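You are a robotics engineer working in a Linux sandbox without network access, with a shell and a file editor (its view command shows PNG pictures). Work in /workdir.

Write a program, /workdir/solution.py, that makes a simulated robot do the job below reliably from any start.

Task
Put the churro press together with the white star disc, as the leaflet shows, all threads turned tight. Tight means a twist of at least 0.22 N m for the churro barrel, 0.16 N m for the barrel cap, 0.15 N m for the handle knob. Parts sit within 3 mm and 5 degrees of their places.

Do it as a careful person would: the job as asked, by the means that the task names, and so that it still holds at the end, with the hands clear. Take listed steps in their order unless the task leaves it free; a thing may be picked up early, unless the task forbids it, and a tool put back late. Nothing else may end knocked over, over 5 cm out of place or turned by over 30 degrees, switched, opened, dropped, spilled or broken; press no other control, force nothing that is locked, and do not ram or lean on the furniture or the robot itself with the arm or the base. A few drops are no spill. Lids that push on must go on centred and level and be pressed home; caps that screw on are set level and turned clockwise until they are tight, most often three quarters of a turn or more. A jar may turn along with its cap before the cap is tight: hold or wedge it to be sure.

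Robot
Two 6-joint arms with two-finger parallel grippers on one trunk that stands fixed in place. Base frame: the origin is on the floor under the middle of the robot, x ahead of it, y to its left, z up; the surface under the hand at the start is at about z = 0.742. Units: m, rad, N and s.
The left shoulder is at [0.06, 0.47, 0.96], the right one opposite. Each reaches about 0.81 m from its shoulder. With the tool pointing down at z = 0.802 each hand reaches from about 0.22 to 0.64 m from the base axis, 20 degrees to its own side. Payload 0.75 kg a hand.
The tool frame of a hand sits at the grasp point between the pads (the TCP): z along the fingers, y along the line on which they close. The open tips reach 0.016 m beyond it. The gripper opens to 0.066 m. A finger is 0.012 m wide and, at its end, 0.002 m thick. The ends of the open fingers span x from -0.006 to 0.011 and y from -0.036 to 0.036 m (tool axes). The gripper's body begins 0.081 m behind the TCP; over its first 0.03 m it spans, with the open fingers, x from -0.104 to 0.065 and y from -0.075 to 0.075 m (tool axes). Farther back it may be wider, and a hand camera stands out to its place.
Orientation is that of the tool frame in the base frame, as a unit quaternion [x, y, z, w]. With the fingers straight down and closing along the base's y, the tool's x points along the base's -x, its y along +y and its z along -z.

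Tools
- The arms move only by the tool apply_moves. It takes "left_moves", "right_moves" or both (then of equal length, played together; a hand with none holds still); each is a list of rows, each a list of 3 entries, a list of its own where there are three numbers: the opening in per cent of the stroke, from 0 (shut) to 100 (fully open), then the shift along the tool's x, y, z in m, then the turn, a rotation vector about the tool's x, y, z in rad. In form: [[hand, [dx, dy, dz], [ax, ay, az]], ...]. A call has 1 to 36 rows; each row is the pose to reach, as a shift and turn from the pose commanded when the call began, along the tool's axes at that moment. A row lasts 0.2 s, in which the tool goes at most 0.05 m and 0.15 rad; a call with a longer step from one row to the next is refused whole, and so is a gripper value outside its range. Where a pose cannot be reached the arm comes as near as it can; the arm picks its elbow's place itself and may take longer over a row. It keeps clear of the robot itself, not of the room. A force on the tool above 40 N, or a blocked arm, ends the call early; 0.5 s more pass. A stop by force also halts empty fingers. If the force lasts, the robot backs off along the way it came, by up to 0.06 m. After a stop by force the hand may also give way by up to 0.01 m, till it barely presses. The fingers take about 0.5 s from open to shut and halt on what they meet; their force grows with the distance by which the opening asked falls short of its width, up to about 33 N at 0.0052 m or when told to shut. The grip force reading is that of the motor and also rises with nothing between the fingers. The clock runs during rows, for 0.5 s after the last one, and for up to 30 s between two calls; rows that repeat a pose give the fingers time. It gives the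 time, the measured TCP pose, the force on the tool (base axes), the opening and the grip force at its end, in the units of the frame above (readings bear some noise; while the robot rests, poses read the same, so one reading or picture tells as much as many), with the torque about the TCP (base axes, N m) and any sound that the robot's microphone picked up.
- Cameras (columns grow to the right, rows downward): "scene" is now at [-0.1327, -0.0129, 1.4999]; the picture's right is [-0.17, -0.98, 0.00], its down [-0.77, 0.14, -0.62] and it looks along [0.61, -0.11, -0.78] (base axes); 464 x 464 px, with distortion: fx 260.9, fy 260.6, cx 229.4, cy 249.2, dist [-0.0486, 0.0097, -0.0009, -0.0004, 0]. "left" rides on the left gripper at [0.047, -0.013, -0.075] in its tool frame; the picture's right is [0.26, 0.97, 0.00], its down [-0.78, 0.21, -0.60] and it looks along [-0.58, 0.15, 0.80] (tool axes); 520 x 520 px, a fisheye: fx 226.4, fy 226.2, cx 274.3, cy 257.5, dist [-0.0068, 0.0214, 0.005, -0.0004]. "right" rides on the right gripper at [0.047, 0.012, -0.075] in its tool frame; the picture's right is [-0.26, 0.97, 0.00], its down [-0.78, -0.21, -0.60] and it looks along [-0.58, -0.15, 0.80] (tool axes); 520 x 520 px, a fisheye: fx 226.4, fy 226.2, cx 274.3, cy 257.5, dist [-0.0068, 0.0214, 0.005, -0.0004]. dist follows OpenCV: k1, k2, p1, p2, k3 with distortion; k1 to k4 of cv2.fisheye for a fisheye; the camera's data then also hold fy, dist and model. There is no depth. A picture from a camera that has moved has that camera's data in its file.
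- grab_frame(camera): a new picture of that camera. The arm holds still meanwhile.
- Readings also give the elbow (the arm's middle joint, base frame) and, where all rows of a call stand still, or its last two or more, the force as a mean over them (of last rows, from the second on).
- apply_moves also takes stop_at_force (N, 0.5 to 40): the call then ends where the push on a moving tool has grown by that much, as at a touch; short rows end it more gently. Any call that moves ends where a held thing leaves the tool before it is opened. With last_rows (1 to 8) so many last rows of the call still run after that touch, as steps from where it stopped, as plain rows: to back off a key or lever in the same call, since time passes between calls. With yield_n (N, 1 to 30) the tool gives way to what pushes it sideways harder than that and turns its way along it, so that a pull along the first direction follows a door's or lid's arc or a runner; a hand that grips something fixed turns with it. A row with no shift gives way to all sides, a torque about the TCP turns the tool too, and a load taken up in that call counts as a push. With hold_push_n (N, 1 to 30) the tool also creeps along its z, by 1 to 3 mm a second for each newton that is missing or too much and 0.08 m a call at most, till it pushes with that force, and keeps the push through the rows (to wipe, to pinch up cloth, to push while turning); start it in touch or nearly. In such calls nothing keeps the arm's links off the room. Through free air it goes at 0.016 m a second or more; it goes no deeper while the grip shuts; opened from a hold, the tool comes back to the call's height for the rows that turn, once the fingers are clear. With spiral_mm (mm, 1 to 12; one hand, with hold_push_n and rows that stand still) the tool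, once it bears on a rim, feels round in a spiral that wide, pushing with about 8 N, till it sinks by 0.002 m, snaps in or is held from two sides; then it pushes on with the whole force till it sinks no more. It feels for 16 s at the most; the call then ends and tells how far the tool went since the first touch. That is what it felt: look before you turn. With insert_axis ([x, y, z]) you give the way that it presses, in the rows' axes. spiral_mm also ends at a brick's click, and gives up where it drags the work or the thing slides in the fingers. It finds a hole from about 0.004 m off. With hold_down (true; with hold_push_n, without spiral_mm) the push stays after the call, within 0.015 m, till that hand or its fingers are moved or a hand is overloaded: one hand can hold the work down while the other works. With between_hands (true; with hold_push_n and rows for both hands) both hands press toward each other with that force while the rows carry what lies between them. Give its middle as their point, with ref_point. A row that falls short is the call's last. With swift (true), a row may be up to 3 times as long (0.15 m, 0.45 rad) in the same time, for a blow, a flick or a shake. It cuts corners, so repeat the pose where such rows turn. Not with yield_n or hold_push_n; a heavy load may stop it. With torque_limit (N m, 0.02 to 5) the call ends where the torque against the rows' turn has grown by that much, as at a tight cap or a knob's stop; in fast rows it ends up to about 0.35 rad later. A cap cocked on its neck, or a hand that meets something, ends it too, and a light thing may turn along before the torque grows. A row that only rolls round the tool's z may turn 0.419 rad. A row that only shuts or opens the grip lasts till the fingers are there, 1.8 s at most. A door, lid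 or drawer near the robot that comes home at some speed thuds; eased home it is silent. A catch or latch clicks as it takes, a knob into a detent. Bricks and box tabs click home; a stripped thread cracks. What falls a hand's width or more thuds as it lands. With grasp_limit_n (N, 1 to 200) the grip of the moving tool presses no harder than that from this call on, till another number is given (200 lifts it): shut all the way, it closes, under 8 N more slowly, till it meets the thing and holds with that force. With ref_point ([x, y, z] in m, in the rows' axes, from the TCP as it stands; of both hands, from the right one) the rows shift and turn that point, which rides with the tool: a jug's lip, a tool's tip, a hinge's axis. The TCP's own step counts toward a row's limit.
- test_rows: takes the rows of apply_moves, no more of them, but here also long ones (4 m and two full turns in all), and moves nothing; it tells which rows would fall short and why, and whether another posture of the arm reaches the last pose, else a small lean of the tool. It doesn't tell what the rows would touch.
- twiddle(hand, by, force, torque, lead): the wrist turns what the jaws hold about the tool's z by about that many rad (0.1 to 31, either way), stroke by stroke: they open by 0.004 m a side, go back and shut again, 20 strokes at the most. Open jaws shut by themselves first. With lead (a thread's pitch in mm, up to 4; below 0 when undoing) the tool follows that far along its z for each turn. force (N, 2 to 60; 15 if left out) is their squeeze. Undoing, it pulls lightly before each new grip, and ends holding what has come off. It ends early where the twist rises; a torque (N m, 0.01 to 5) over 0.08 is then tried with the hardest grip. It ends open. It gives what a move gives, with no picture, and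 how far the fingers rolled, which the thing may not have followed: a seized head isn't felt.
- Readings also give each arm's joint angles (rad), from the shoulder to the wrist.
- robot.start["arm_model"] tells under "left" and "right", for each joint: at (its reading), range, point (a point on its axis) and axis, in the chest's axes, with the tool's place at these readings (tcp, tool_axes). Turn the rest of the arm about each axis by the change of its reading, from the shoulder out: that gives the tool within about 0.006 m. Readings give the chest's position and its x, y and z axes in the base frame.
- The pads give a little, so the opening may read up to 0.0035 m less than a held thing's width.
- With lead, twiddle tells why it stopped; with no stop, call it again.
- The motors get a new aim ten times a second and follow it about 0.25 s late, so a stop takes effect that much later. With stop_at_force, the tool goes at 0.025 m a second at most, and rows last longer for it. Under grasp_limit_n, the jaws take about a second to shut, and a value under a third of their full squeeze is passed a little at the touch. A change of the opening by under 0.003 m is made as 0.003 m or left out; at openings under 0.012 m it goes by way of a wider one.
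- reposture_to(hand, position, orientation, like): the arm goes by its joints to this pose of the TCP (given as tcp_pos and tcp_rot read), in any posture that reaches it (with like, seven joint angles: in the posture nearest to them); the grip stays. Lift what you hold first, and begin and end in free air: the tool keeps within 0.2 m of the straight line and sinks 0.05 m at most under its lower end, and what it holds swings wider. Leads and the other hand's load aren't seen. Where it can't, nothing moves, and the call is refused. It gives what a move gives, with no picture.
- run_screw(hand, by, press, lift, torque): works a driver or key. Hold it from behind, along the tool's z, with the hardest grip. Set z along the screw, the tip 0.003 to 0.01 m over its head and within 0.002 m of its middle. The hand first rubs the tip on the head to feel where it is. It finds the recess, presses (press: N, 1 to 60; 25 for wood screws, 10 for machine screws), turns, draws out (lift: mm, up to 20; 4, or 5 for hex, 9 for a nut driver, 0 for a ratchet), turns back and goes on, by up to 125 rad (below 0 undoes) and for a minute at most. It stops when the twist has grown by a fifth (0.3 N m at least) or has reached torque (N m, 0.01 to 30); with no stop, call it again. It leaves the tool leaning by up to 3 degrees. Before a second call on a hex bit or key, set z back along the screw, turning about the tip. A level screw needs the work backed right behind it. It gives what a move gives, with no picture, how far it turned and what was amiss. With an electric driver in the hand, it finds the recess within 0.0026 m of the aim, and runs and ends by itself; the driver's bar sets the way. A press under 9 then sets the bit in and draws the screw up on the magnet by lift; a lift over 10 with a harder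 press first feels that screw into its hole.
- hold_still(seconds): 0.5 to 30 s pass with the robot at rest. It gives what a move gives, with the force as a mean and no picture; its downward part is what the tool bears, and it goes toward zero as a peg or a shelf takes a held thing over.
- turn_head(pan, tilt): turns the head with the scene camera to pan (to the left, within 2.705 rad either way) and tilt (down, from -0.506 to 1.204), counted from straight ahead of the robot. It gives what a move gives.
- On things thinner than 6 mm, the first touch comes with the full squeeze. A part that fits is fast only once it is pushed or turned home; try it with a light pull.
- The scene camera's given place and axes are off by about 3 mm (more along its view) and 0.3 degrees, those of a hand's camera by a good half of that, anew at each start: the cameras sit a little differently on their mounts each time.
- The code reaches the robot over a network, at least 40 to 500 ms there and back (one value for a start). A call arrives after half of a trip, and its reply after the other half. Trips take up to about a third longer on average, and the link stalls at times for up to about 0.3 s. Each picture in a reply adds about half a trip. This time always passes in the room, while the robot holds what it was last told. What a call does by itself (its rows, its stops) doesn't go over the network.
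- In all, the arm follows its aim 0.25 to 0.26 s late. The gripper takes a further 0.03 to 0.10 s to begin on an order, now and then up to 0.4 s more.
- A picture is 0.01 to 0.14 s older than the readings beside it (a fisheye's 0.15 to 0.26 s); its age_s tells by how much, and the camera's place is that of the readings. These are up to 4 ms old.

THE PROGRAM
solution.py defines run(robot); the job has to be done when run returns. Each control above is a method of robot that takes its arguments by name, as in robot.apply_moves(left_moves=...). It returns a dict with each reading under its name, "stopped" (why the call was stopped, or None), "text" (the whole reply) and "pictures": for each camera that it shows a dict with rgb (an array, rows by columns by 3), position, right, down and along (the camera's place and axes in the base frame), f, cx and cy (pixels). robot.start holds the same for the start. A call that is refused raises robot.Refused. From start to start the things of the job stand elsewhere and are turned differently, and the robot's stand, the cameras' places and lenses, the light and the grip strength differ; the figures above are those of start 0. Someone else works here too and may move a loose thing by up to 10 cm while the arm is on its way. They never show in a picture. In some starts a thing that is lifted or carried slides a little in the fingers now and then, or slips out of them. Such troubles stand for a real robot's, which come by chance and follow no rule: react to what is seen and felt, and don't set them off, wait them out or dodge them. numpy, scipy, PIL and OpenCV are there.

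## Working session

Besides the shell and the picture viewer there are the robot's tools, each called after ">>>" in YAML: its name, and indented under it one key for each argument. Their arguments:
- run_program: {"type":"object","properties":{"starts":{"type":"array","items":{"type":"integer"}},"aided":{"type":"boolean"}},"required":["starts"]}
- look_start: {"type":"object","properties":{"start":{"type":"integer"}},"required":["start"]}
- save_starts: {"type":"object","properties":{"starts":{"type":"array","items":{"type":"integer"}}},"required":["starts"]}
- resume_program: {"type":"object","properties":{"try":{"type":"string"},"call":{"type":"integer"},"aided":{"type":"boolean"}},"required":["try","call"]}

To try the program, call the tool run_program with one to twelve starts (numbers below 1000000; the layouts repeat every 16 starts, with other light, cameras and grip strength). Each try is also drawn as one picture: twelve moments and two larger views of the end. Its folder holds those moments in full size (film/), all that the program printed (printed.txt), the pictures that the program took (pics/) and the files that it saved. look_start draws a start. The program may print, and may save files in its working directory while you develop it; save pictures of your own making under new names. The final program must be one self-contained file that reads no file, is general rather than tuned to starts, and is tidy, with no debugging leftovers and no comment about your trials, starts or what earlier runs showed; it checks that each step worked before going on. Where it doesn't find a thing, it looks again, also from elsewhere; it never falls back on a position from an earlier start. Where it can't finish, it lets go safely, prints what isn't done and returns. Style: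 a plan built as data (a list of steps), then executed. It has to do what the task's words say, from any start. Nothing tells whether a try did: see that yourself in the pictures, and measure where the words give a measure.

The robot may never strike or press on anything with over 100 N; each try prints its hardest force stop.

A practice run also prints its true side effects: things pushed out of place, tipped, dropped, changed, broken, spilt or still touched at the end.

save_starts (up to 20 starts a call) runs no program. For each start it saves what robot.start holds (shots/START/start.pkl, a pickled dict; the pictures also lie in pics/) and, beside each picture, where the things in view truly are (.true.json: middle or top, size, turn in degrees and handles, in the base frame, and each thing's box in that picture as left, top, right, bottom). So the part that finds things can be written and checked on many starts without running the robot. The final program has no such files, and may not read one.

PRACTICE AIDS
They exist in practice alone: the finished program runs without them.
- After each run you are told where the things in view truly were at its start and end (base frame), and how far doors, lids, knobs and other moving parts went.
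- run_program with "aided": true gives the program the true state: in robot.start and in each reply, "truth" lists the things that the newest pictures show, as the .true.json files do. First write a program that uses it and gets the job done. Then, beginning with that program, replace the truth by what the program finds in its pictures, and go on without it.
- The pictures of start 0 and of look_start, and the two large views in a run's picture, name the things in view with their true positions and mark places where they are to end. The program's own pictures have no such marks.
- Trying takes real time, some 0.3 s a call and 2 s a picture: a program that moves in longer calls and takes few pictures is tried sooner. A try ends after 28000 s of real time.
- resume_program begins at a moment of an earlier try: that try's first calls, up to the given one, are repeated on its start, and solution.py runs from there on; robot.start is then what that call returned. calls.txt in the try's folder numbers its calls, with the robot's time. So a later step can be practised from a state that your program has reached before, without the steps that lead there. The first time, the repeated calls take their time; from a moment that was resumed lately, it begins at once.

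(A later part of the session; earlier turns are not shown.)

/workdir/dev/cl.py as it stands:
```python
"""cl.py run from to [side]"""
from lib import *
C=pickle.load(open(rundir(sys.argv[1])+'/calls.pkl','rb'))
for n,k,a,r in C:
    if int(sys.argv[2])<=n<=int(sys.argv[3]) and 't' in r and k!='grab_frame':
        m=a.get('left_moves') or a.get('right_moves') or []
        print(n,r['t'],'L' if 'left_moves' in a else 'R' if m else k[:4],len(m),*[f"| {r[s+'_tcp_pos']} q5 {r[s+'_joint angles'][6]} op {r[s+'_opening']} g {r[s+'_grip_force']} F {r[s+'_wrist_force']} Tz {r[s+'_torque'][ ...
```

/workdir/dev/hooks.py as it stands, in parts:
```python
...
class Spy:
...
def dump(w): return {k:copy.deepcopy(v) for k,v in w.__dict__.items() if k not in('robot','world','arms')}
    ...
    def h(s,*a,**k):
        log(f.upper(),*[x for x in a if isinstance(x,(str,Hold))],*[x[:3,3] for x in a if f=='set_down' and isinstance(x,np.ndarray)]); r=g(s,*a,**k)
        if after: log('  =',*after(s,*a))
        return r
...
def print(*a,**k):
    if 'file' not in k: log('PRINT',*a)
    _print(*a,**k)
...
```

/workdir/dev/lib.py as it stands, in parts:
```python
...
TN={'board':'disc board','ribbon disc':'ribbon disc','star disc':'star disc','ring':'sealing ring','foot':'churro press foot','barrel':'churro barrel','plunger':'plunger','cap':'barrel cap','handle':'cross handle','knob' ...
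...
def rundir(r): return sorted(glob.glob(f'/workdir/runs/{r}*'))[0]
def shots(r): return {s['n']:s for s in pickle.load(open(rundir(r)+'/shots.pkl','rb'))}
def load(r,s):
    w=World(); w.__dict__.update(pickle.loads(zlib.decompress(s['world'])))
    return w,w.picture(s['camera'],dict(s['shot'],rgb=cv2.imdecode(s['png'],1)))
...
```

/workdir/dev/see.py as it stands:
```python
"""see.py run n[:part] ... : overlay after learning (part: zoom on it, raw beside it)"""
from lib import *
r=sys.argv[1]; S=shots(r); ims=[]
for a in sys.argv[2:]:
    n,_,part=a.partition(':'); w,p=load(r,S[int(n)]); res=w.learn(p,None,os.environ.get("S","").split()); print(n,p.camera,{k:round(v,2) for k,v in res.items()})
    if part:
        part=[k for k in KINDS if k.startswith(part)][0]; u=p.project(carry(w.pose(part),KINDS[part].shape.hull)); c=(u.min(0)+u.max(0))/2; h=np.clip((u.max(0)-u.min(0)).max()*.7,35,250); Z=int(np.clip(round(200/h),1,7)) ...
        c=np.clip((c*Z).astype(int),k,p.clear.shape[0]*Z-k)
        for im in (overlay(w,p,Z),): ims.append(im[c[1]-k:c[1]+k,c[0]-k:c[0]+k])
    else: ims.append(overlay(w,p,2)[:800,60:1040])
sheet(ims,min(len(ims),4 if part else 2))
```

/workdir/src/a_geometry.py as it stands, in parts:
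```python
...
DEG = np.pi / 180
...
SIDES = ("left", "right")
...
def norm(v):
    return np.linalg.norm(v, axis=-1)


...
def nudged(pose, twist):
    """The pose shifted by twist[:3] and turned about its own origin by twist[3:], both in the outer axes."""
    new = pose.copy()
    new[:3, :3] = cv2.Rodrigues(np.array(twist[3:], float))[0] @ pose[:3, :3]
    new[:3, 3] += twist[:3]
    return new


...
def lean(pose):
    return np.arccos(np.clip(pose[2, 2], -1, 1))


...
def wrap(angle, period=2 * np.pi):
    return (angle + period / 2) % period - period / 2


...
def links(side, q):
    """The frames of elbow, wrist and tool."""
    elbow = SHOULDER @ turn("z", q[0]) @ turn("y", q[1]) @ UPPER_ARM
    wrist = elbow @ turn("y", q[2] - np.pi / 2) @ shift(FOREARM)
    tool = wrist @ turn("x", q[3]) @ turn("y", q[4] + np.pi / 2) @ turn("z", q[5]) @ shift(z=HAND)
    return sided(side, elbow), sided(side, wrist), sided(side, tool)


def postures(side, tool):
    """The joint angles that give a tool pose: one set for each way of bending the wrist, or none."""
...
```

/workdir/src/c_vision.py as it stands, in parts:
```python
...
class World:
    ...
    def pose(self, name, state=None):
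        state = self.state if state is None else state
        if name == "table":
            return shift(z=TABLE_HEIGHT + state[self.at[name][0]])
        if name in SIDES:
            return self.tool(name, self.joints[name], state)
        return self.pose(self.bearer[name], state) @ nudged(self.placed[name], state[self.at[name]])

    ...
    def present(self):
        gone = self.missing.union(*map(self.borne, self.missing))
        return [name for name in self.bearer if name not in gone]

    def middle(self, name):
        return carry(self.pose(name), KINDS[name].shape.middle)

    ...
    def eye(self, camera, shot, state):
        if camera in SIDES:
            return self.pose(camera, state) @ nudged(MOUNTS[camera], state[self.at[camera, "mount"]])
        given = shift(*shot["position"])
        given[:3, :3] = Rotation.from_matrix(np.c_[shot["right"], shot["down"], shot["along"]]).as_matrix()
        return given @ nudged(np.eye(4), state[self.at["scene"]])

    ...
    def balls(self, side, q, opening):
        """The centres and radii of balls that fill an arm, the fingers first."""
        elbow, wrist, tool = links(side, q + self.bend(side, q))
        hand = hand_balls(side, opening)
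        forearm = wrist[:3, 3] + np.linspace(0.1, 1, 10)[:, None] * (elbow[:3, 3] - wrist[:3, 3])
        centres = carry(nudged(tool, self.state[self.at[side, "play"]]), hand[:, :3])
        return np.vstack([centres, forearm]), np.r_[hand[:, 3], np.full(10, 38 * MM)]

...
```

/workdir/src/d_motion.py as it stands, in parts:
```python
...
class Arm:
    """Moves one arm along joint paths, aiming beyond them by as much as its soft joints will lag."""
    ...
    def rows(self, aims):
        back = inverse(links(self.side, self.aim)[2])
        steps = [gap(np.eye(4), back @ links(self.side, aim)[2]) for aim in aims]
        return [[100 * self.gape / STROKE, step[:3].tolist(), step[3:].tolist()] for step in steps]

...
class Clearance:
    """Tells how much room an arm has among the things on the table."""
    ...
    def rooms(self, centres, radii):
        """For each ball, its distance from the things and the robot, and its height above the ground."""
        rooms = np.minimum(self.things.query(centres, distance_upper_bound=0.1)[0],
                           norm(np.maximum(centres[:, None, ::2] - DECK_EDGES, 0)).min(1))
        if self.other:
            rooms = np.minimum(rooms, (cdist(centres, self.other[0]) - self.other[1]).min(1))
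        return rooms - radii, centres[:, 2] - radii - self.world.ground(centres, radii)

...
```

View /workdir/dev/v.png

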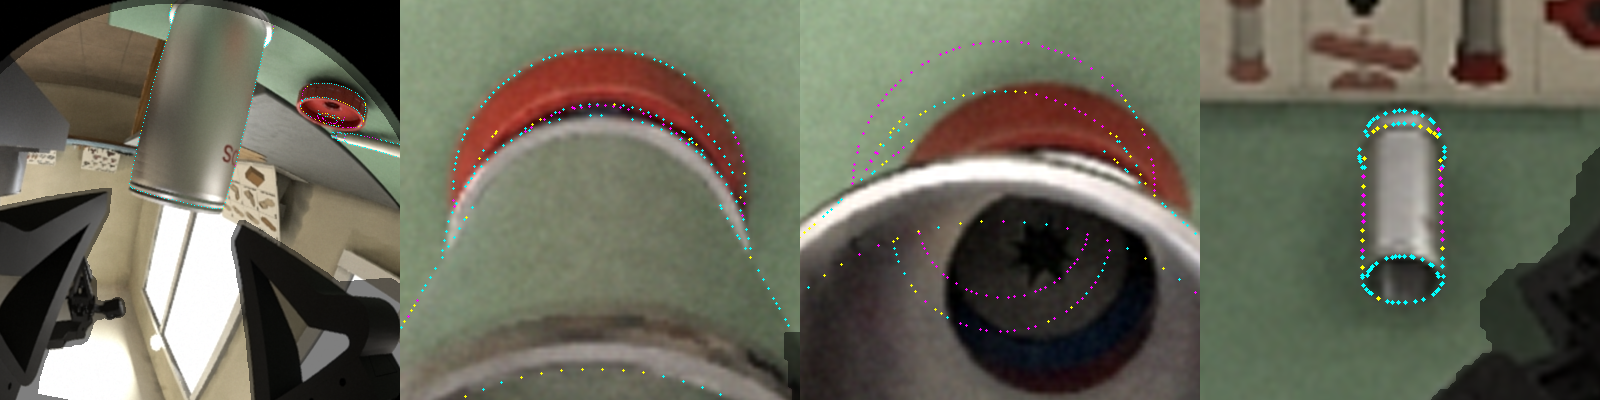

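```bash
cd /workdir/dev && cat > t_.py <<'E'
from lib import *
C=pickle.load(open(rundir('044_start1')+'/calls.pkl','rb'))
for n,k,a,r in C:
    if 503<=n<=511 and k=='apply_moves':
        print(n,np.array(r['right_joint angles']),[ (np.array(m[1])*1e3).round(1).tolist()+(np.array(m[2])*1e3).round(1).tolist() for m in a['right_moves'][-2:]])
a,b,c=pickle.loads(zlib.decompress(pickle.load(open(rundir('044_start1')+'/marks.pkl','rb'))['3'][1])); print(c['right']['lags']*1e3, c['left']['lags']*1e3)
import glob
for d in sorted(glob.glob('/workdir/runs/04[34]_*')):
    M=pickle.load(open(d+'/marks.pkl','rb')); k=[k for k in M][-1]; a,b,c=pickle.loads(zlib.decompress(M[k][1])); print(d[-11:],k,(c['right']['lags'][:,1:3].T*1e3).round(1).ravel(), (c['left']['lags'][:,1:3].T*1e3).round(1).ravel())
E
python t_.py; cd ..; for d in runs/04[34]_* runs/037*; do echo -n "$d: "; grep -A40 LINE_UP $d/log.txt | grep -E "^[0-9]+ +  ?= \[" | tr -d '[]' | awk '{ if ($9 ~ /^[a-z]/) printf "%.1f ", sqrt($3*$3+$4*$4)}'; echo; done
```

```text
503 [ 0.986  0.532  0.     1.429 -0.026  1.211 -0.07 ] [[0.1, 1.1, -0.1, 4.7, 1.4, 0.8], [-0.2, 0.4, 0.1, 2.5, -1.2, 2.2]]
504 [ 0.986  0.538  0.     1.422 -0.026  1.213 -0.066] [[-0.1, 1.0, 6.7, 0.9, 18.5, -1.8], [-0.4, -0.0, 0.2, -0.6, 3.9, 0.0]]
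505 [ 0.986  0.538  0.     1.422 -0.026  1.213 -0.066] [[0.2, 0.7, -0.0, 1.9, 1.6, -1.4], [0.0, -0.0, 0.5, -0.4, -0.1, -0.1]]
506 [ 0.986  0.538  0.     1.422 -0.026  1.213 -0.066] [[0.5, 0.8, -0.0, 2.2, 3.0, -1.4], [0.0, 0.0, 0.0, 0.0, 0.0, 0.0]]
507 [ 0.986  0.538  0.     1.422 -0.026  1.213 -0.066] [[0.5, 0.8, -0.0, 2.2, 3.0, -1.4], [0.0, 0.0, 0.0, 0.0, 0.0, 0.0]]
509 [ 0.986  0.538  0.     1.422 -0.026  1.213 -0.066] [[0.8, 0.7, -0.1, 4.3, 4.4, 0.9], [0.2, -0.0, -0.0, 2.1, 1.3, 2.3]]
510 [ 0.986  0.538  0.     1.422 -0.026  1.213 -0.066] [[0.5, 0.8, -0.0, 2.2, 2.8, -1.4], [0.0, 0.0, 0.0, -0.0, -0.1, -0.0]]
511 [ 0.986  0.538  0.     1.422 -0.026  1.213 -0.066] [[0.5, 0.8, -0.0, 2.2, 3.0, -1.4], [0.0, 0.0, 0.0, 0.0, 0.0, 0.0]]
[[ 2.5    2.906  3.129  2.5    4.     2.   ]
 [-2.5   -0.405  0.878 -2.5   -2.    -2.   ]] [[ 2.5    3.986  3.176  2.5    4.     2.   ]
 [-2.5    0.484  0.439 -2.5   -2.    -2.   ]]
043_start48 12 [ 4.2  1.1  2.3 -0.7] [4.2 0.5 3.1 0.1]
043_start49 12 [4.  0.6 3.1 0.6] [ 3.9  0.6  3.1 -0.2]
043_start50 12 [3.9 0.9 3.  0.2] [ 3.9  0.6  3.5 -0.2]
043_start51 12 [3.9 0.6 2.9 0. ] [3.9 0.6 2.7 0.3]
043_start52 11 [3.8 0.4 3.2 0.4] [3.4 0.6 2.8 0.3]
043_start53 12 [4.1 0.8 2.7 0. ] [3.6 0.6 3.1 0.4]
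043_start54 12 [3.5 0.6 3.6 0.4] [ 3.8  0.4  3.2 -0. ]
043_start55 5 [ 4.1  1.3  2.3 -0.5] [4.2 0.6 2.6 0. ]
043_start56 12 [ 3.8  0.6  2.9 -0.2] [3.4 0.9 2.9 0.2]
043_start57 12 [4.1 0.7 2.9 0.1] [3.7 0.6 3.4 0.2]
043_start58 12 [3.9 0.3 3.  0.8] [3.7 0.7 2.7 0.2]
043_start59 12 [3.9 0.8 3.1 0.2] [4.2 0.7 3.4 0.1]
/044_start0 8 [3.9 0.7 3.  0.3] [4.1 0.6 2.8 0.5]
/044_start1 5 [ 3.  -0.7  3.6  1.4] [4.3 0.7 3.1 0.2]
/044_start2 12 [3.8 0.6 2.6 0.5] [ 3.8  0.5  3.4 -0.1]
/044_start3 12 [ 4.2  0.5  3.4 -0.2] [3.3 0.4 3.1 0.3]
/044_start4 12 [3.5 0.1 3.6 0.2] [3.7 0.8 2.8 0.5]
runs/043_start48: 0.4 0.5 0.2 0.5 0.2 0.4 0.2 0.7 
runs/043_start49: 0.4 0.2 0.7 0.4 0.5 0.4 0.1 0.3 
runs/043_start50: 0.5 0.4 0.2 0.3 0.6 0.6 0.5 0.5 
runs/043_start51: 0.3 0.4 0.2 0.7 0.3 0.7 0.4 0.5 
runs/043_start52: 0.3 0.3 0.5 0.7 0.3 0.2 0.4 0.5 0.5 
runs/043_start53: 0.7 0.1 0.5 0.2 0.4 0.3 0.4 0.7 
runs/043_start54: 0.1 0.7 0.7 0.6 0.5 0.4 0.6 0.1 
runs/043_start55: 0.6 2.1 
runs/043_start56: 0.6 0.1 0.2 0.1 0.2 0.5 0.2 0.4 
runs/043_start57: 0.6 0.1 0.4 1.7 0.1 0.4 0.1 0.3 
runs/043_start58: 0.3 0.6 0.3 0.8 0.7 0.1 0.5 0.3 
runs/043_start59: 0.5 0.7 0.4 0.4 0.3 0.1 0.3 0.4 
runs/044_start0: 0.1 0.6 0.1 0.3 0.4 0.5 0.2 
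runs/044_start1: 0.2 3.3 2.9 
runs/044_start2: 0.6 0.3 0.7 0.5 0.5 0.2 0.2 0.3 
runs/044_start3: 0.4 0.4 0.3 0.6 0.6 0.3 0.4 0.5 
runs/044_start4: 0.5 0.3 0.2 0.5 0.2 0.3 0.3 0.1 
runs/044_start6: 
runs/044_start7: 2.1 3.1 0.2 0.4 0.6 0.5 0.3 0.6 
runs/044_start9: 0.6 0.2 0.4 1.9 0.6 0.6 0.6 0.6 
runs/037_start32: 0.5 0.5 0.5 0.6 0.3 0.7 0.6 0.2 
runs/037_start33: 0.2 0.5 0.4 0.4 0.5 0.5 0.2 0.3 
runs/037_start34: 0.2 0.2 0.5 0.4 0.4 0.2 0.3 0.4 
runs/037_start35: 0.5 0.5 0.3 0.9 0.5 0.6 
runs/037_start37: 0.6 0.5 0.5 0.6 0.1 0.3 0.5 0.4 
runs/037_start39: 0.2 0.2 0.7 0.7 0.6 0.2 0.6 0.6 
runs/037_start42: 0.4 
runs/037_start43: 0.2 0.5 0.4 0.7 0.4 0.3 0.4 0.6 
runs/037_start44: 0.5 0.4 0.0 0.6 0.5 0.1 0.6 0.5 
runs/037_start45: 0.2 0.3 0.2 0.2 0.7 0.6 0.5 0.1 0.6 
runs/037_start46: 0.3 0.4 0.6 0.3 0.2 0.3 0.6 0.5 0.2 0.3 0.6 
runs/037_start47: 0.4 0.2 0.5 0.7 0.6 0.1 0.7 0.6 Traceback (most recent call last):
  File "/workdir/dev/t_.py", line 9, in <module>
    M=pickle.load(open(d+'/marks.pkl','rb')); k=[k for k in M][-1]; a,b,c=pickle.loads(zlib.decompress(M[k][1])); print(d[-11:],k,(c['right']['lags'][:,1:3].T*1e3).round(1).ravel(), (c['left']['lags'][:,1:3].T*1e3).round(1).ravel())
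                                                ~~~~~~~~~~~~~~^^^^
IndexError: list index out of range
```

```bash
cd /workdir && X='boar|ribb|star|ring|plun|hand|barr' W=130 ./lg 044_start6 | head -60; echo; X='boar|ribb|star|ring|plun|hand|barr' W=130 ./lg 044_start1 | awk '$1>=85 && $1<=200'
```

```text
0 SET {'foot': 2, 'cap': 2, 'plunger': 1}
2 RECOVER
4 SURVEY
28 = boar[5 4 -9] ribb[5 4 -4] foot[6 2 -4] cap[8 1 -4] hand[9 -0 -5] ring[3 2 -4] star[4 4 -4] plun[6 -1 -5] barr[5 0 -4] knob[7 
28 ODD plunger 1
28 PICK plunger l -1.57 0.137
32 see l cap:0.68[7 1 -4] knob:0.97[7 2 -4]
34 see l cap:0.86[7 1 -4] knob:0.97[7 2 -4]
40 see l cap:0.96[7 1 -4] 
40 = 0.0107 plunger [0.308, 0.026, 0.863] yaw 85.0 tilt 0
40 SET_DOWN plunger [0.37 0.26 0.76]
44 see l foot:1.00[5 3 -3] 
51 see l foot:1.00[5 3 -4] 
51 ODDED plunger [0.352, 0.172, 0.753] yaw -167.0 tilt 96
51 ODD cap 2
51 PICK cap r -0.78 0.007
55 see r cap:0.89[6 3 -1] knob:0.96[6 3 -1]
57 see r cap:0.80[7 2 -1] knob:0.90[6 3 -1]
70 see r cap:0.78[6 2 -0] 
70 = 0.0568 cap [0.489, -0.065, 0.785] yaw 73.0 tilt 0
70 SET_DOWN cap [ 0.36 -0.08 0.76]
72 see r foot:1.00[5 4 -1] cap:0.58[6 1 -1] knob:0.94[7 4 -1]
79 see r foot:0.81[5 4 -1] cap:0.65[6 1 -2] knob:0.93[7 4 -1]
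79 PICK cap r 2.26 0.007
82 see r cap:0.70[5 1 -1] 
84 see r cap:0.73[5 1 -1] 
88 see r cap:0.93[5 2 -0] 
88 = 0.0566 cap [0.343, -0.069, 0.802] yaw -135.0 tilt 90
88 SET_DOWN cap [ 0.35 -0.14 0.76]
90 see r cap:0.73[6 2 -0] 
97 see r cap:0.59[6 2 -0] 
97 ODDED cap [0.347, -0.144, 0.749] yaw -151.0 tilt 180
97 ODD foot 2
97 PICK foot l 0.78 0.026000000000000002
101 see l foot:0.89[3 5 1] 
103 see l foot:0.90[3 5 1]
108 see l foot:0.69[3 6 1]
108 = 0.0567 foot [0.581, 0.178, 0.796] yaw -148.0 tilt 1
108 SET_DOWN foot [ 0.36 -0.06 0.77]
112 see l foot:0.76[5 3 1] cap:0.71[6 2 1] knob:1.00[6 5 0]
119 see l foot:0.68[5 1 1] cap:0.62[5 2 1] 
119 PICK foot r -2.61 0.026000000000000002
124 see r foot:0.97[5 1 1] cap:0.82[6 2 1] 
126 see r foot:0.92[5 1 1] cap:0.79[6 2 1] 
129 PRINT site foot: the fingers missed the foot
129 RECOVER
133 SURVEY
178 PRINT site foot: not to be found: foot
178 RECOVER
180 SURVEY
224 PRINT site foot: not to be found: foot
226 PRINT done 0 calls 226
227 END foot [0.242, -0.523, 1.069] yaw -10.0 tilt 175
227 END star disc [0.509, 0.339, 0.76] yaw 98.0 tilt 0
227 END ring [0.425, 0.327, 0.759] yaw 98.0 tilt 0
227 END barrel [0.432, 0.048, 0.766] yaw 18.0 tilt 92
227 END plunger [0.352, 0.172, 0.753] yaw -167.0 tilt 96
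227 END cap [0.347, -0.144, 0.749] yaw -151.0 tilt 180
227 END handle [0.456, -0.17, 0.747] yaw 143.0 tilt 0
227 END knob [0.603, -0.02, 0.749] yaw 13.0 tilt 0

88 see r cap:0.86[7 5 -0] 
88 ODDED cap [0.414, -0.18, 0.743] yaw -23.0 tilt 180
88 ODD foot 2
88 PICK foot r 0.78 0.026000000000000002
90 see r foot:0.89[6 6 0] knob:0.92[4 6 -0]
92 see r foot:0.83[6 6 0] knob:0.92[4 6 -0]
97 see r foot:0.79[6 6 1] knob:0.87[4 6 -0]
97 = 0.057 foot [0.586, -0.044, 0.785] yaw -86.0 tilt 0
97 SET_DOWN foot [ 0.33 -0.12 0.77]
101 see r foot:0.63[5 4 1] cap:0.81[6 5 0] knob:0.70[4 6 -0]
108 see r foot:0.72[7 3 0] cap:0.86[6 4 1] 
108 PICK foot r 2.35 0.026000000000000002
112 see r foot:0.69[6 3 0] cap:0.20[6 4 1] 
114 see r foot:0.78[6 3 0] 
119 PRINT site foot: the fingers missed the foot
119 RECOVER
123 SURVEY
146 = boar[4 5 -4] ribb[4 6 0] foot[-25 -32 -30] cap[6 4 0] hand[6 3 0] ring[3 4 -0] star[4 5 0] plun[7 2 1] barr[6 5 0] knob[6 6 
146 MARK odd
146 RECOVER
148 SURVEY
170 = boar[5 5 -4] ribb[5 6 0] foot[-25 -32 -29] cap[8 4 1] hand[7 3 1] ring[4 5 -0] star[5 5 0] plun[7 3 1] barr[6 5 1] knob[6 6 
170 FOUND 0 -64 cap [0.414, -0.18, 0.743] yaw -23.0 tilt 180
170 FOUND 97 -90 plunger [0.492, -0.144, 0.746] yaw 66.0 tilt 96
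170 MARK 0
170 STEP 0 site foot t 476.5 real 548
170 PICK handle l 0.0 0.007
173 see l cap:0.64[11 -6 1] knob:0.98[6 6 0]
175 see l cap:0.75[14 -8 1] knob:0.96[6 6 -0]
179 see l cap:0.51[13 -8 1] knob:0.96[6 6 -0]
179 = 0.0208 handle [0.366, -0.054, 0.74] yaw -50.0 tilt 0
179 SET_DOWN handle [0.33 0.08 0.73]
181 see l foot:1.00[-25 -32 -29] knob:0.94[6 6 0]
188 see l foot:1.00[-25 -32 -29] knob:0.93[5 6 -0]
188 PICK knob l -0.78 0.0095
190 see l knob:0.98[6 6 1]
192 see l knob:0.95[6 6 0]
197 see l knob:0.95[6 6 35]
197 = 0.0266 knob [0.532, 0.151, 0.743] yaw -9.0 tilt 0
197 SET_DOWN knob [ 0.45 -0.11 0.73]
199 see l cap:0.45[13 -8 1] knob:0.96[-88 -259 22]
```

```bash
cd /workdir/dev && python cl.py 044_start6 125 133 right | cut -c1-130; python cl.py 044_start1 115 123 right | cut -c1-130;  python see.py 044_start6 119:foot 126:foot; cp v.png v1.png; python see.py 044_start1 108:foot 114:foot; python -c "
import cv2,numpy as np
cv2.imwrite('v.png',np.hstack([cv2.imread('v1.png'),cv2.imread('v.png')]))"; python - <<'E'
from lib import *
for r,n in (('044_start6',126),('044_start1',114)):
    S=shots(r); w,p=load(r,S[n]); t=S[n]['truth'][TN['foot']]; print(t, lean(w.pose('foot'))/DEG)
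E
```

```text
125 372.5 R 7 | [0.3523 -0.0568 0.8006] q5 -2.133 op 0.066 g 0.1 F [1.5 0.9 -0.2] Tz 0.03
127 375.9 R 8 | [0.3481 -0.0451 0.7907] q5 -2.135 op 0.066 g 0.2 F [0.2 -0.9 3.8] Tz 0.04
128 378.2 R 7 | [0.3427 -0.0462 0.7802] q5 -2.145 op 0.066 g 0.1 F [4.0 2.7 -1.3] Tz 0.11
129 380.1 R 4 | [0.3426 -0.0463 0.7804] q5 -2.142 op 0.064 g 30.9 F [1.4 0.1 0.0] Tz -0.05
130 381.2 R 1 | [0.3425 -0.0465 0.7803] q5 -2.143 op 0.064 g 30.9 F [2.3 2.0 -0.1] Tz 0.08
131 382.9 R 4 | [0.3427 -0.047 0.7798] q5 -2.143 op 0.066 g 0.1 F [0.7 0.3 -2.5] Tz 0.07
132 385.8 R 10 | [0.382 -0.09 0.8294] q5 -2.112 op 0.066 g 0.1 F [-1.2 -0.4 0.0] Tz -0.01
133 386.9 L 1 | [0.382 -0.09 0.8294] q5 -2.112 op 0.066 g 0.1 F [-0.4 -0.6 -1.4] Tz 0.0
115 300.5 R 7 | [0.3216 -0.1392 0.771] q5 0.099 op 0.0659 g 0.1 F [0.9 0.5 -0.2] Tz 0.0
116 301.9 R 4 | [0.3216 -0.1392 0.771] q5 0.099 op 0.0659 g 0.2 F [0.8 0.5 -0.2] Tz 0.02
117 303.4 R 4 | [0.3216 -0.1392 0.7711] q5 0.099 op 0.0659 g 0.1 F [-1.3 -2.1 -1.1] Tz 0.0
118 304.8 R 4 | [0.3216 -0.1392 0.7711] q5 0.099 op 0.0659 g 0.0 F [-1.1 -1.6 -0.3] Tz -0.04
119 306.4 R 4 | [0.3214 -0.1389 0.7719] q5 0.099 op 0.0634 g 33.5 F [-2.4 -4.5 -0.5] Tz 0.0
120 307.2 R 1 | [0.3217 -0.1386 0.7716] q5 0.099 op 0.0634 g 32.8 F [2.8 2.0 -1.7] Tz 0.02
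121 308.6 R 4 | [0.3215 -0.1388 0.7718] q5 0.099 op 0.0659 g 0.1 F [-1.4 -2.0 -1.0] Tz -0.03
122 311.2 R 10 | [0.3503 -0.1077 0.8287] q5 0.112 op 0.0659 g 0.1 F [6.4 8.4 -1.8] Tz 0.03
123 312.0 L 1 | [0.3503 -0.1077 0.8287] q5 0.112 op 0.0659 g 0.0 F [6.0 8.7 -1.2] Tz 0.01
119 left {'foot': 0.68, 'cap': 0.62, 'handle': 1.0, 'plunger': 0.65, 'barrel': 0.84}
126 right {'foot': 0.92, 'cap': 0.79, 'barrel': 0.8}
108 right {'board': 0.82, 'foot': 0.72, 'cap': 0.86, 'handle': 0.81, 'ring': 0.67, 'star disc': 0.56, 'plunger': 0.58, 'barrel': 0.48}
114 right {'foot': 0.78, 'handle': 0.52}
{'name': 'churro press foot', 'centre': [0.342, -0.045, 0.771], 'size': [0.071, 0.071, 0.036], 'yaw': 87.0, 'tilt': 101, 'foot_top_z': [0.726, 0.815]} 100.01829786037307
{'name': 'churro press foot', 'centre': [0.315, -0.133, 0.765], 'size': [0.071, 0.071, 0.036], 'yaw': 178.0, 'tilt': 101, 'foot_top_z': [0.72, 0.809]} 100.03618453533159
```

View /workdir/dev/v.png

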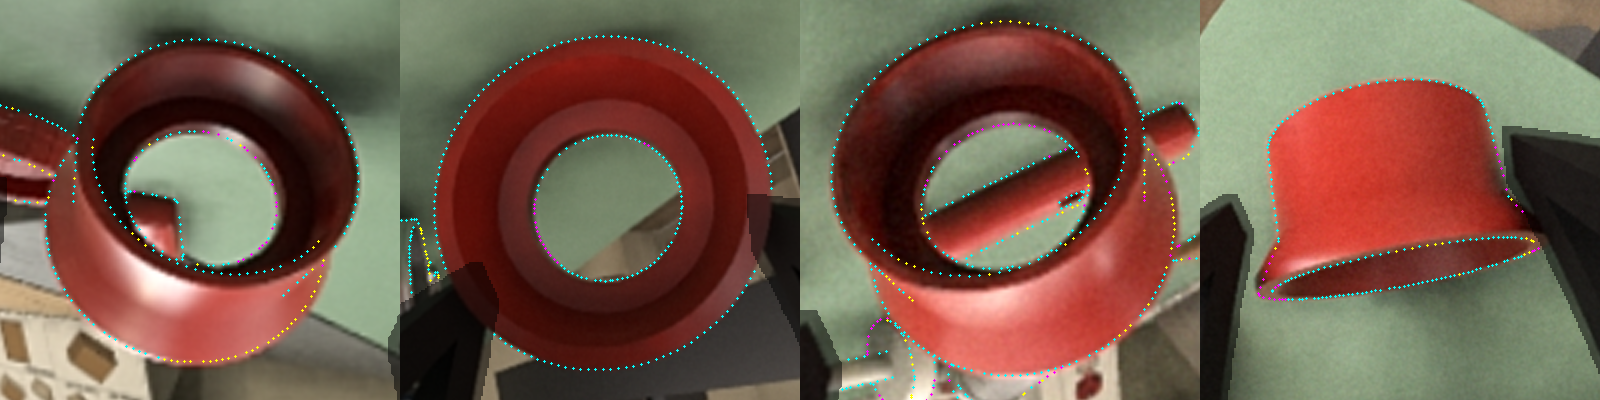

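```bash
cd /workdir && X='boar|ribb|star|ring|hand|cap' W=140 ./pr 044_start7 7 0 | tail -n +9 | head -80
```

```text
--
328 see l foot:0.83[-2 -2 1] 
341 see l foot:0.86[-2 -2 1] 
354 see l foot:0.81[-2 -1 1] 
367 see l foot:0.83[-2 -2 1] 
379 = [ 2.88 -1.13 4.27 -0.17 -0.16 -0.06] ring [0.337, -0.068, 0.793] yaw 173.0 tilt 2 foot [0.333, -0.068, 0.766] yaw 3.0 tilt 0
381 CHECK_SEATED left ring
382 see l foot:0.83[-2 -1 1] 
382 PRINT drop_in ring: the ring does not sit in its place
--
420 see r foot:0.93[-3 -2 1] 
420 = [-0.55 -0.13 0.58] ring [0.334, -0.071, 0.774] yaw 173.0 tilt 0 foot [0.334, -0.07, 0.766] yaw 1.0 tilt 0
420 STEP 3 put_on barrel t None real 1277
421 see s foot:0.79[-3 -2 1] knob:0.97[-3 -2 1]
421 PICK barrel l -1.30 0.075
425 see l plun:0.69[-0 -2 2] barr:0.79[-2 -1 1] knob:0.83[-3 -2 1]
427 see l plun:0.59[-0 -2 2] barr:0.64[-2 -1 1] knob:0.69[-3 -2 1]
441 PRINT put_on barrel: the fingers missed the barrel
--
883 see s foot:0.85[-2 -1 1] plun:1.00[-2 -0 1] barr:0.82[-2 -1 -0] knob:0.93[-3 -1 1]
883 PICK knob r -0.87 0.0095
885 see r foot:0.78[-3 -1 1] barr:0.92[-3 -1 -1] knob:0.96[-4 -1 1]
887 see r foot:0.87[-3 -1 1] barr:0.87[-3 -1 -1] knob:0.90[-5 -1 1]
892 see r foot:0.71[-3 -1 1] barr:0.94[-3 -1 -1] knob:0.74[-5 -0 1]
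892 = 0.0268 knob [0.423, -0.193, 0.796] yaw 1.0 tilt 90
892 SET_DOWN knob [ 0.44 -0.18 0.75]
892 PRINT put_on knob: the knob cannot be brought to its place as it is held
--
939 see r plun:0.87[-4 -1 1] barr:0.64[-3 -1 -0] knob:0.79[-5 -1 2]
942 see l foot:0.92[-3 -1 1] plun:0.83[-4 -1 1] barr:0.87[-3 -1 -0] knob:0.89[-5 -1 2]
943 see r plun:0.93[-4 -1 1] barr:0.67[-3 -1 -0] knob:0.79[-5 -1 2]
943 = [-0.4 -0.42 -1.29 -0.22 0.09 -0.1 ] knob [0.318, -0.065, 0.961] yaw -41.0 tilt 1 plunger [0.317, -0.065, 0.862] yaw 56.0 tilt 1
950 CHECK_SEATED right knob
951 see l foot:0.00[51 49 -11] barr:0.05[32 30 -7] knob:0.36[2 -3 1]
952 see r foot:0.02[51 49 -11] barr:0.27[32 30 -7] knob:0.37[2 -3 1]
952 PRINT put_on knob: the knob is not where it should be
1003 PRINT put_on knob: not to be found: star disc, ring, foot
```

```bash
cd /workdir && X='boar|ribb|star|ring|cap|foot|barr' W=170 ./lg 044_start7 | awk '$1>=893 && $1<=952'; cd dev; python cl.py 044_start7 943 953 | sed -E 's/q5 [-0-9.]* //; s/ g [0-9.]*//g' | cut -c1-190;  python cl.py 044_start7 426 441 left | cut -c1-130; python cl.py 044_start7 329 341 left | cut -c1-130
```

```text
896 SURVEY
909 = boar[-3 -1 -3] ribb[-4 -0 1] foot[-3 -1 1] cap[-4 -1 2] hand[-4 -1 2] ring[-12 4 2] star[-13 4 1] plun[-4 -1 1] barr[-4 -1 -1] knob[-8 2 0]
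909 STEP 11 put_on knob t 2155.7 real 2805
910 STEADY handle
912 see l hand:0.85[-4 -1 2] plun:1.00[-3 -1 1] 
914 see l hand:0.91[-4 -1 2] plun:0.69[-4 -1 1] 
917 roll -2.8 2.7999999999999803 0.013021740277272889 0.03203345423462195
919 see l hand:0.98[-5 -2 2] plun:0.94[-4 -2 1] knob:0.06[-4 1 0]
920 see r hand:0.79[-4 -0 2] plun:0.90[-4 -1 1] knob:0.77[-7 1 2]
920 LINE_UP knob plunger
922 see l hand:0.99[-5 -2 2] plun:0.70[-4 -1 1] knob:0.68[-5 -0 1]
923 see r hand:0.85[-5 -1 2] plun:0.95[-4 -0 1] knob:0.68[1 -3 9]
932 see l hand:0.95[-4 -1 1] 
933 see r hand:0.77[-4 -1 1] plun:1.00[-3 -1 2] knob:0.64[5 -5 3]
938 see l hand:0.88[-4 -2 1] plun:0.72[-3 -2 1] 
939 see r hand:0.76[-4 -1 1] plun:0.87[-4 -1 1] knob:0.79[-5 -1 2]
942 see l hand:0.92[-4 -1 1] plun:0.83[-4 -1 1] knob:0.89[-5 -1 2]
943 see r hand:0.81[-4 -1 1] plun:0.93[-4 -1 1] knob:0.79[-5 -1 2]
943 = [-0.4 -0.42 -1.29 -0.22 0.09 -0.1 ] knob [0.318, -0.065, 0.961] yaw -41.0 tilt 1 plunger [0.317, -0.065, 0.862] yaw 56.0 tilt 1
948 twist 0.25 36.3 0.0281 knob [0.311, -0.053, 0.961] yaw -72.0 tilt 52 handle [0.299, -0.067, 0.947] yaw -136.0 tilt 49
950 CHECK_SEATED right knob
951 see l hand:0.16[7 1 -3] knob:0.36[2 -3 1]
952 see r hand:0.04[7 1 -3] knob:0.37[2 -3 1]
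952 PRINT put_on knob: the knob is not where it should be
952 RECOVER
944 2229.3 R 6 | [0.3372 -0.0349 0.9155] op 0.0208 F [-0.8 1.0 0.1] Tz -0.01 | [0.3163 -0.0623 0.9528] q5 -1.972 op 0.0264 F [0.8 -0.7 6.0] Tz 0.13
945 2231.3 R 6 | [0.3376 -0.0347 0.9155] op 0.0208 F [-1.2 0.4 -0.3] Tz -0.04 | [0.3166 -0.062 0.9527] q5 -1.972 op 0.0264 F [1.2 -0.3 10.3] Tz 0.1
946 2232.8 R 3 | [0.3377 -0.0346 0.9155] op 0.0208 F [-1.9 0.8 -0.7] Tz 0.0 | [0.3168 -0.0618 0.9525] q5 -1.972 op 0.0264 F [3.1 1.1 18.1] Tz 0.13
947 2234.0 R 2 | [0.3377 -0.0346 0.9155] op 0.0208 F [-2.7 1.0 -0.2] Tz -0.01 | [0.3168 -0.0618 0.9525] q5 -1.97 op 0.0264 F [-0.3 -1.1 14.4] Tz 0.09
948 2236.0 R 6 | [0.3132 -0.0472 0.907] op 0.0208 F [-3.2 -8.6 -4.0] Tz -0.06 | [0.309 -0.0502 0.9533] q5 -0.567 op 0.0281 F [2.4 9.3 9.6] Tz 0.25
949 2237.1 R 1 | [0.3148 -0.0455 0.9078] op 0.0208 F [-4.2 -4.6 0.5] Tz 0.06 | [0.3108 -0.0489 0.9543] q5 -0.59 op 0.0281 F [3.0 3.8 1.9] Tz 0.12
950 2238.9 R 4 | [0.3247 -0.0407 0.9086] op 0.0208 F [-2.1 -3.6 -0.1] Tz 0.01 | [0.3116 -0.0493 0.9556] q5 -0.572 op 0.0415 F [4.5 4.2 3.4] Tz 0.0
953 2243.3 R 1 | [0.3253 -0.0405 0.9087] op 0.0208 F [-2.0 -3.0 0.1] Tz 0.06 | [0.3125 -0.0492 0.9558] q5 -0.576 op 0.0418 F [4.9 5.4 2.8] Tz 0.1
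426 1140.2 L 9 | [0.5128 -0.0732 0.8006] q5 0.787 op 0.066 g 0.1 F [6.6 -5.5 -1.3] Tz -0.1
428 1143.8 L 8 | [0.5141 -0.0831 0.7834] q5 0.84 op 0.066 g 0.1 F [0.2 0.7 -1.3] Tz 0.04
429 1145.6 L 5 | [0.5132 -0.0842 0.7836] q5 0.819 op 0.066 g 0.0 F [4.8 -4.2 -2.4] Tz -0.12
430 1147.9 L 6 | [0.5137 -0.0833 0.7824] q5 0.829 op 0.066 g 0.0 F [1.6 -1.7 -0.7] Tz -0.08
431 1149.8 L 5 | [0.5149 -0.0832 0.7848] q5 0.848 op 0.066 g 0.1 F [-4.4 2.3 0.0] Tz 0.05
432 1151.8 L 6 | [0.5144 -0.0824 0.7825] q5 0.846 op 0.066 g 0.1 F [-5.6 4.9 -0.4] Tz 0.08
433 1153.7 L 5 | [0.5141 -0.0824 0.7815] q5 0.841 op 0.066 g 0.1 F [-1.2 1.4 -1.1] Tz 0.07
434 1155.6 L 5 | [0.5137 -0.0825 0.7812] q5 0.829 op 0.066 g 0.1 F [-3.1 2.6 0.5] Tz 0.01
435 1157.4 L 5 | [0.5134 -0.083 0.7819] q5 0.829 op 0.066 g 0.1 F [-2.3 1.5 -1.5] Tz -0.03
436 1159.3 L 5 | [0.5138 -0.0825 0.7821] q5 0.841 op 0.066 g 0.2 F [-0.4 1.5 -0.2] Tz -0.07
437 1161.3 L 5 | [0.5148 -0.0834 0.7862] q5 0.85 op 0.066 g 0.0 F [-2.1 1.9 0.7] Tz -0.06
438 1163.3 L 6 | [0.514 -0.0824 0.7809] q5 0.833 op 0.0658 g 0.1 F [-0.8 0.7 -0.5] Tz 0.04
439 1165.2 L 5 | [0.5148 -0.0831 0.7839] q5 0.84 op 0.066 g 0.0 F [-5.0 4.7 0.4] Tz 0.08
440 1167.2 L 6 | [0.5147 -0.0829 0.783] q5 0.84 op 0.066 g 0.0 F [-5.2 4.6 0.7] Tz 0.1
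441 1169.2 L 4 | [0.5152 -0.0829 0.7834] q5 0.843 op 0.0 g 25.5 F [1.3 -0.1 -0.3] Tz -0.02
329 884.1 L 5 | [0.3212 -0.055 0.8028] q5 1.714 op 0.0066 g 17.8 F [-3.8 5.1 -0.9] Tz 0.04
330 886.0 L 5 | [0.3215 -0.0552 0.8035] q5 1.712 op 0.0066 g 18.3 F [-4.5 5.5 0.1] Tz 0.05
331 887.8 L 5 | [0.3228 -0.0566 0.8032] q5 1.712 op 0.0066 g 17.9 F [4.1 -7.7 -1.8] Tz -0.04
332 889.6 L 5 | [0.323 -0.0545 0.8026] q5 1.717 op 0.0066 g 17.7 F [-3.5 5.7 -1.1] Tz 0.02
333 891.5 L 5 | [0.3217 -0.0545 0.8016] q5 1.717 op 0.0066 g 17.7 F [-3.1 5.0 -1.0] Tz 0.04
334 893.1 L 4 | [0.3215 -0.0553 0.8012] q5 1.716 op 0.0066 g 17.4 F [2.7 -5.2 -0.2] Tz 0.01
335 894.7 L 4 | [0.3217 -0.0553 0.8011] q5 1.716 op 0.0066 g 18.1 F [-0.2 0.3 -1.1] Tz 0.07
336 896.4 L 4 | [0.3218 -0.0536 0.8006] q5 1.721 op 0.0066 g 18.0 F [-0.8 1.2 -0.9] Tz -0.01
337 898.0 L 4 | [0.3225 -0.0543 0.8006] q5 1.721 op 0.0066 g 17.8 F [-1.6 2.6 -1.0] Tz 0.01
338 899.8 L 4 | [0.3223 -0.0555 0.8003] q5 1.719 op 0.0066 g 17.8 F [4.1 -5.7 -2.0] Tz -0.02
339 901.4 L 4 | [0.3211 -0.0543 0.8005] q5 1.71 op 0.0066 g 17.5 F [1.4 -1.7 -0.7] Tz -0.02
340 903.0 L 4 | [0.3217 -0.0544 0.8017] q5 1.712 op 0.0066 g 17.5 F [-3.0 3.8 -1.0] Tz 0.04
```

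```bash
cd /workdir/dev && cat > sa.py <<'E'
from lib import *
def steps(d):
    C=pickle.load(open(d+'/calls.pkl','rb')); aim={}; q={}; out=[]
    for n,k,a,r in C:
        if 't' not in r or 'left_joint angles' not in r: continue
        qn={s:np.delete(r[s+'_joint angles'],2) for s in SIDES}
        if k=='reposture_to': aim[a['hand']]=np.delete(a['like'],2)
        if k=='apply_moves':
            s='left' if 'left_moves' in a else 'right'; rows=a[s+'_moves']; T=links(s,aim[s])[2]
            def ik(row):
                f=postures(s,T@nudged(np.eye(4),np.r_[row[1],row[2]])); x=min(f,key=lambda x:norm(wrap(x-qn[s]))); return qn[s]+wrap(x-qn[s])
            if not r['stopped']:
                if len(rows)>=4 and rows[-2]==rows[-3] and rows[-1]!=rows[-2]:
                    out.append((n,s,q[s],aim[s],ik(rows[-2]),ik(rows[-1]),qn[s],len(rows)))
                aim[s]=ik(rows[-1])
            else: aim[s]=qn[s]
        q=qn
    return out
if __name__=='__main__':
    import glob
    D={d[-11:]:steps(d) for d in sorted(glob.glob('/workdir/runs/04[34]_*')+glob.glob('/workdir/runs/037_*'))}
    pickle.dump(D,open('sa.pkl','wb'))
    for n,s,q0,a0,ap,ar,q1,m in D['/044_start7']:
        if 342<=n<=379: print(n,((ap-q0)*1e3).round(0).astype(int),((q1-q0)*1e3).round(0).astype(int),((q1-ap)/Arm.load(q1)*1e3).round(1))
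    print(q1,Arm.load(q1))
E
python sa.py
```

```text
342 [  7 -30  13  -8 -12  13] [ 0  0  2 -2  2  9] [-6.9  2.8 -2.4  6.4 14.  -3.9]
343 [  7 -30  11  -7 -14   4] [ 0  0  0 -2 -2  0] [-7.1  2.7 -2.3  4.9 11.8 -4.3]
344 [  6 -29  12  -2 -13   2] [0 0 0 0 2 0] [-6.3  2.7 -2.6  2.4 14.8 -2.3]
345 [  6 -30  12   0 -14   0] [ 0  0 -5  0  3  0] [-6.2  2.8 -3.5 -0.1 17.2  0. ]
346 [  6 -30  18   0 -18   0] [ 0  0  0  0 -3  0] [-6.2  2.7 -3.7 -0.1 15.   0. ]
347 [  6 -30  18   0 -15   0] [ 0  0  7  0 -4  0] [-6.3  2.8 -2.3 -0.1 11.1  0. ]
348 [  6 -30  11   0 -12   0] [ 0  0 -4  0  4  0] [-6.3  2.8 -3.2 -0.1 15.9  0. ]
349 [  8 -30  13  -6 -14   5] [ 0  0  2  0 -2  0] [-7.6  2.8 -2.4  6.4 12.2 -5. ]
350 [  8 -30  11  -7 -12   5] [0 0 0 0 0 0] [-7.6  2.8 -2.4  6.6 12.4 -5.1]
351 [  8 -30  12  -7 -13   5] [ 0  0  0  0 -2  0] [-7.6  2.8 -2.5  6.5 10.8 -5.1]
352 [  8 -30  12  -7 -11   5] [0 0 0 0 2 0] [-7.7  2.8 -2.6  6.6 13.1 -5.1]
353 [  8 -30  11  -7 -13   5] [0 0 0 0 2 0] [-7.7  2.8 -2.4  6.7 14.5 -5.2]
355 [  6 -30  12  -4 -13   5] [ 0  0  5  0 -2  0] [-6.1  2.8 -1.6  4.2 10.7 -5.3]
356 [  8 -30   0  -8  -8  10] [  3   0  -8 -10   4   7] [-5.1  2.8 -1.8 -1.7 12.2 -3.2]
357 [  3 -30  16  16 -15  -9] [-1  0  0  9  0 -2] [-3.6  2.8 -3.4 -7.1 15.   6.8]
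358 [  5 -54  25   5 -24  -4] [  1  -8   8   1 -14  -3] [-3.9  4.3 -3.5 -3.6  9.9  1.1]
359 [  5 -26  22  -6 -15   4] [ 0  0  6 -7  1  3] [-4.8  2.5 -3.3 -1.3 16.1 -0.8]
360 [ 6 -5  9  4 -7  5] [ 0 10 -4 -1  7  2] [-5.7  1.4 -2.7 -4.8 13.6 -2.6]
361 [  3 -55  14  12 -17  -9] [  0 -10   2   7  -1  -2] [-3.2  4.2 -2.6 -5.3 16.4  6.8]
362 [  5  -3   5  -6 -10  -5] [ 0  7 -9 -2  7 -5] [-4.8  0.9 -3.   4.5 16.5 -0.2]
363 [  5 -30  13  -5 -17   9] [ 0  0 -2 -4 -4  7] [-5.2  2.8 -3.3  1.4 12.7 -1.7]
364 [  6 -30  16   1 -13   0] [ 0  0 -3 -1  5  0] [-5.5  2.8 -4.1 -2.1 18.4  0.3]
365 [  6 -30  19   1 -19   0] [ 0  0  5  0 -1  0] [-5.8  2.8 -3.  -1.1 17.6  0. ]
366 [  6 -30  14   0 -17   0] [  0   0   5   0 -11   0] [-5.8  2.8 -1.9 -0.1  6.3  0. ]
368 [  3 -30  11  13  -9  -7] [ 0  0 -7  7  7  0] [-3.3  2.8 -3.8 -6.3 16.1  7.3]
369 [  5  -5  11  -7 -13   4] [ 0  8 -7 -4  7  2] [-5.2  1.2 -3.8  2.8 20.1 -2.2]
370 [  6 -58  24   0 -23   0] [  0  -8   6  -2 -10  -2] [-5.6  4.7 -3.8 -1.7 13.  -2.2]
371 [  6 -31  17   2 -12   4] [ 0  0  5 -1  1  0] [-6.1  2.9 -2.6 -2.9 13.4 -3.8]
372 [  6 -30  11   1 -12   5] [ 2  0 -4  0  0  0] [-4.4  2.8 -3.1 -1.2 12.3 -4.7]
373 [  2 -30  16   8 -13   3] [-2  0  0  7  0  0] [-3.9  2.8 -3.4 -0.9 12.8 -2.7]
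374 [  6 -30  16  -7 -13   0] [ 0  0 -1 -2  7  0] [-5.6  2.8 -3.6  5.  20.1  0. ]
375 [  6 -30  16  -6 -20   3] [ 0  0  3  0 -5  2] [-5.9  2.8 -2.9  5.9 14.7 -1.3]
376 [  6 -30  13  -6 -14  -1] [ 0  0 -5  0  5 -2] [-6.   2.8 -3.8  6.4 19.1 -1.3]
377 [  6 -30  19  -6 -20   2] [ 0  0  2 -2 -7  2] [-5.8  2.7 -3.6  3.7 13.   0. ]
378 [  3 -30  18   8 -14  -8] [ 0  0 -2  2  6 -2] [-3.3  2.8 -4.3 -5.9 19.9  6.3]
379 [  6 -30  18  -7 -19   4] [ 0  0 -2 -7 -4  2] [-6.3  2.8 -4.3  0.1 14.7 -2. ]
[ 1.171  0.471  1.054 -0.106  1.239  1.082] [1.    9.194 5.091 1.    1.    1.   ]
```

```bash
cd /workdir/dev && cat > t_.py <<'E'
from lib import *
C=pickle.load(open(rundir('044_start7')+'/calls.pkl','rb'))
for n,k,a,r in C:
    if n in (346,): print(r['text'][:900]); print(a)
S=shots('044_start7'); w,p=load('044_start7',S[367]); c,r=w.balls('left',w.joints['left'],.007)
cl=Clearance(w,'left',['foot','star disc']); ro,h=cl.rooms(c,r); i=ro.argmin(); print(ro.min(),c[i],r[i],h.min()); print({n:w.middle(n).round(3) for n in w.present()})
print(S[367]['truth'].keys())
E
python t_.py; python see.py 044_start7 367
```

```text
t: 912.4
left_tcp_pos: [0.3223, -0.0548, 0.8028]
left_tcp_rot: [-0.376, 0.918, -0.061, -0.109]
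left_wrist_force: [-0.8, 1.1, -0.7]
left_torque: [-0.15, -0.04, 0.03]
left_opening: 0.0066
left_grip_force: 17.6
left_joint angles: [1.028, 0.963, 0.0, 0.899, 0.251, 1.201, 1.721]
left_elbow: [0.205, 0.2301, 1.082]
right_tcp_pos: [0.2512, -0.5206, 1.0805]
right_tcp_rot: [-0.001, 1.0, 0.0, 0.001]
right_wrist_force: [0.7, 0.0, -0.2]
right_torque: [-0.06, -0.11, 0.0]
right_opening: 0.0658
right_grip_force: 0.1
right_joint angles: [-0.258, -0.532, 0.0, 1.998, 0.0, 1.676, -0.262]
right_elbow: [-0.0369, -0.4439, 1.249]
left joints allow a turn about the tool's z of: [4.712, -1.222]
chest position: [-0.0001, 0.0, 0.9601]
chest axes: [[1.0, 0.0, 0.0], [0.0, 1.0, 0.0], [0.0, 0.0, 1.0]]
head pan, tilt: [0.002, 0.902]
{'left_moves': [[0.0, [0.0001773083493846854, 0.0012981391261898123, 0.0005468232289976838], [-0.00512150568127014, -0.0008351303674777642, 0.0005149216029914896]], [0.0, [0.000412661075700968, 0.001944632350897535, 0.0024297057612635564], [-0.004260800285872537, -0.0011335310410956418, 0.0006331924967131512]], [0.0, [0.000412661075700968, 0.001944632350897535, 0.0024297057612635564], [-0.004260800285872537, -0.0011335310410956418, 0.0006331924967131512]], [0.0, [0.000412661075700968, 0.001944632350897535, 0.0024297057612635564], [-0.004260800285872537, -0.0011335310410956418, 0.0006331924967131512]], [0.0, [-9.335449398021473e-06, 1.8993667269984194e-05, 6.476804787713952e-06], [0.0003542986967804613, 1.7368435143719912e-05, -8.521938289297058e-05]]]}
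0.10708579284130111 [0.289 0.005 0.89 ] 0.02 0.040485583139022174
{'board': array([0.449, 0.27 , 0.754]), 'ribbon disc': array([0.532, 0.287, 0.77 ]), 'foot': array([ 0.331, -0.069,  0.767]), 'cap': array([0.442, 0.054, 0.759]), 'handle': array([0.301, 0.07 , 0.756]), 'ring': array([ 0.333, -0.069,  0.792]), 'star disc': array([ 0.33, -0.07,  0.77]), 'plunger': array([ 0.629, -0.163,  0.763]), 'barrel': array([ 0.503, -0.096,  0.776]), 'knob': array([ 0.422, -0.195,  0.763])}
dict_keys(['churro press foot', 'star disc', 'sealing ring', 'plunger', 'cross handle', 'churro barrel', 'barrel cap', 'handle knob', 'ribbon disc', 'disc board', 'clamp bar', 'hoof yoke', 'wooden post', 'leaflet', 'wooden brace', 'ham stand board'])
367 left {'foot': 0.82, 'cap': 0.78, 'ring': 0.93, 'star disc': 0.12, 'barrel': 0.73, 'knob': 0.69}
```

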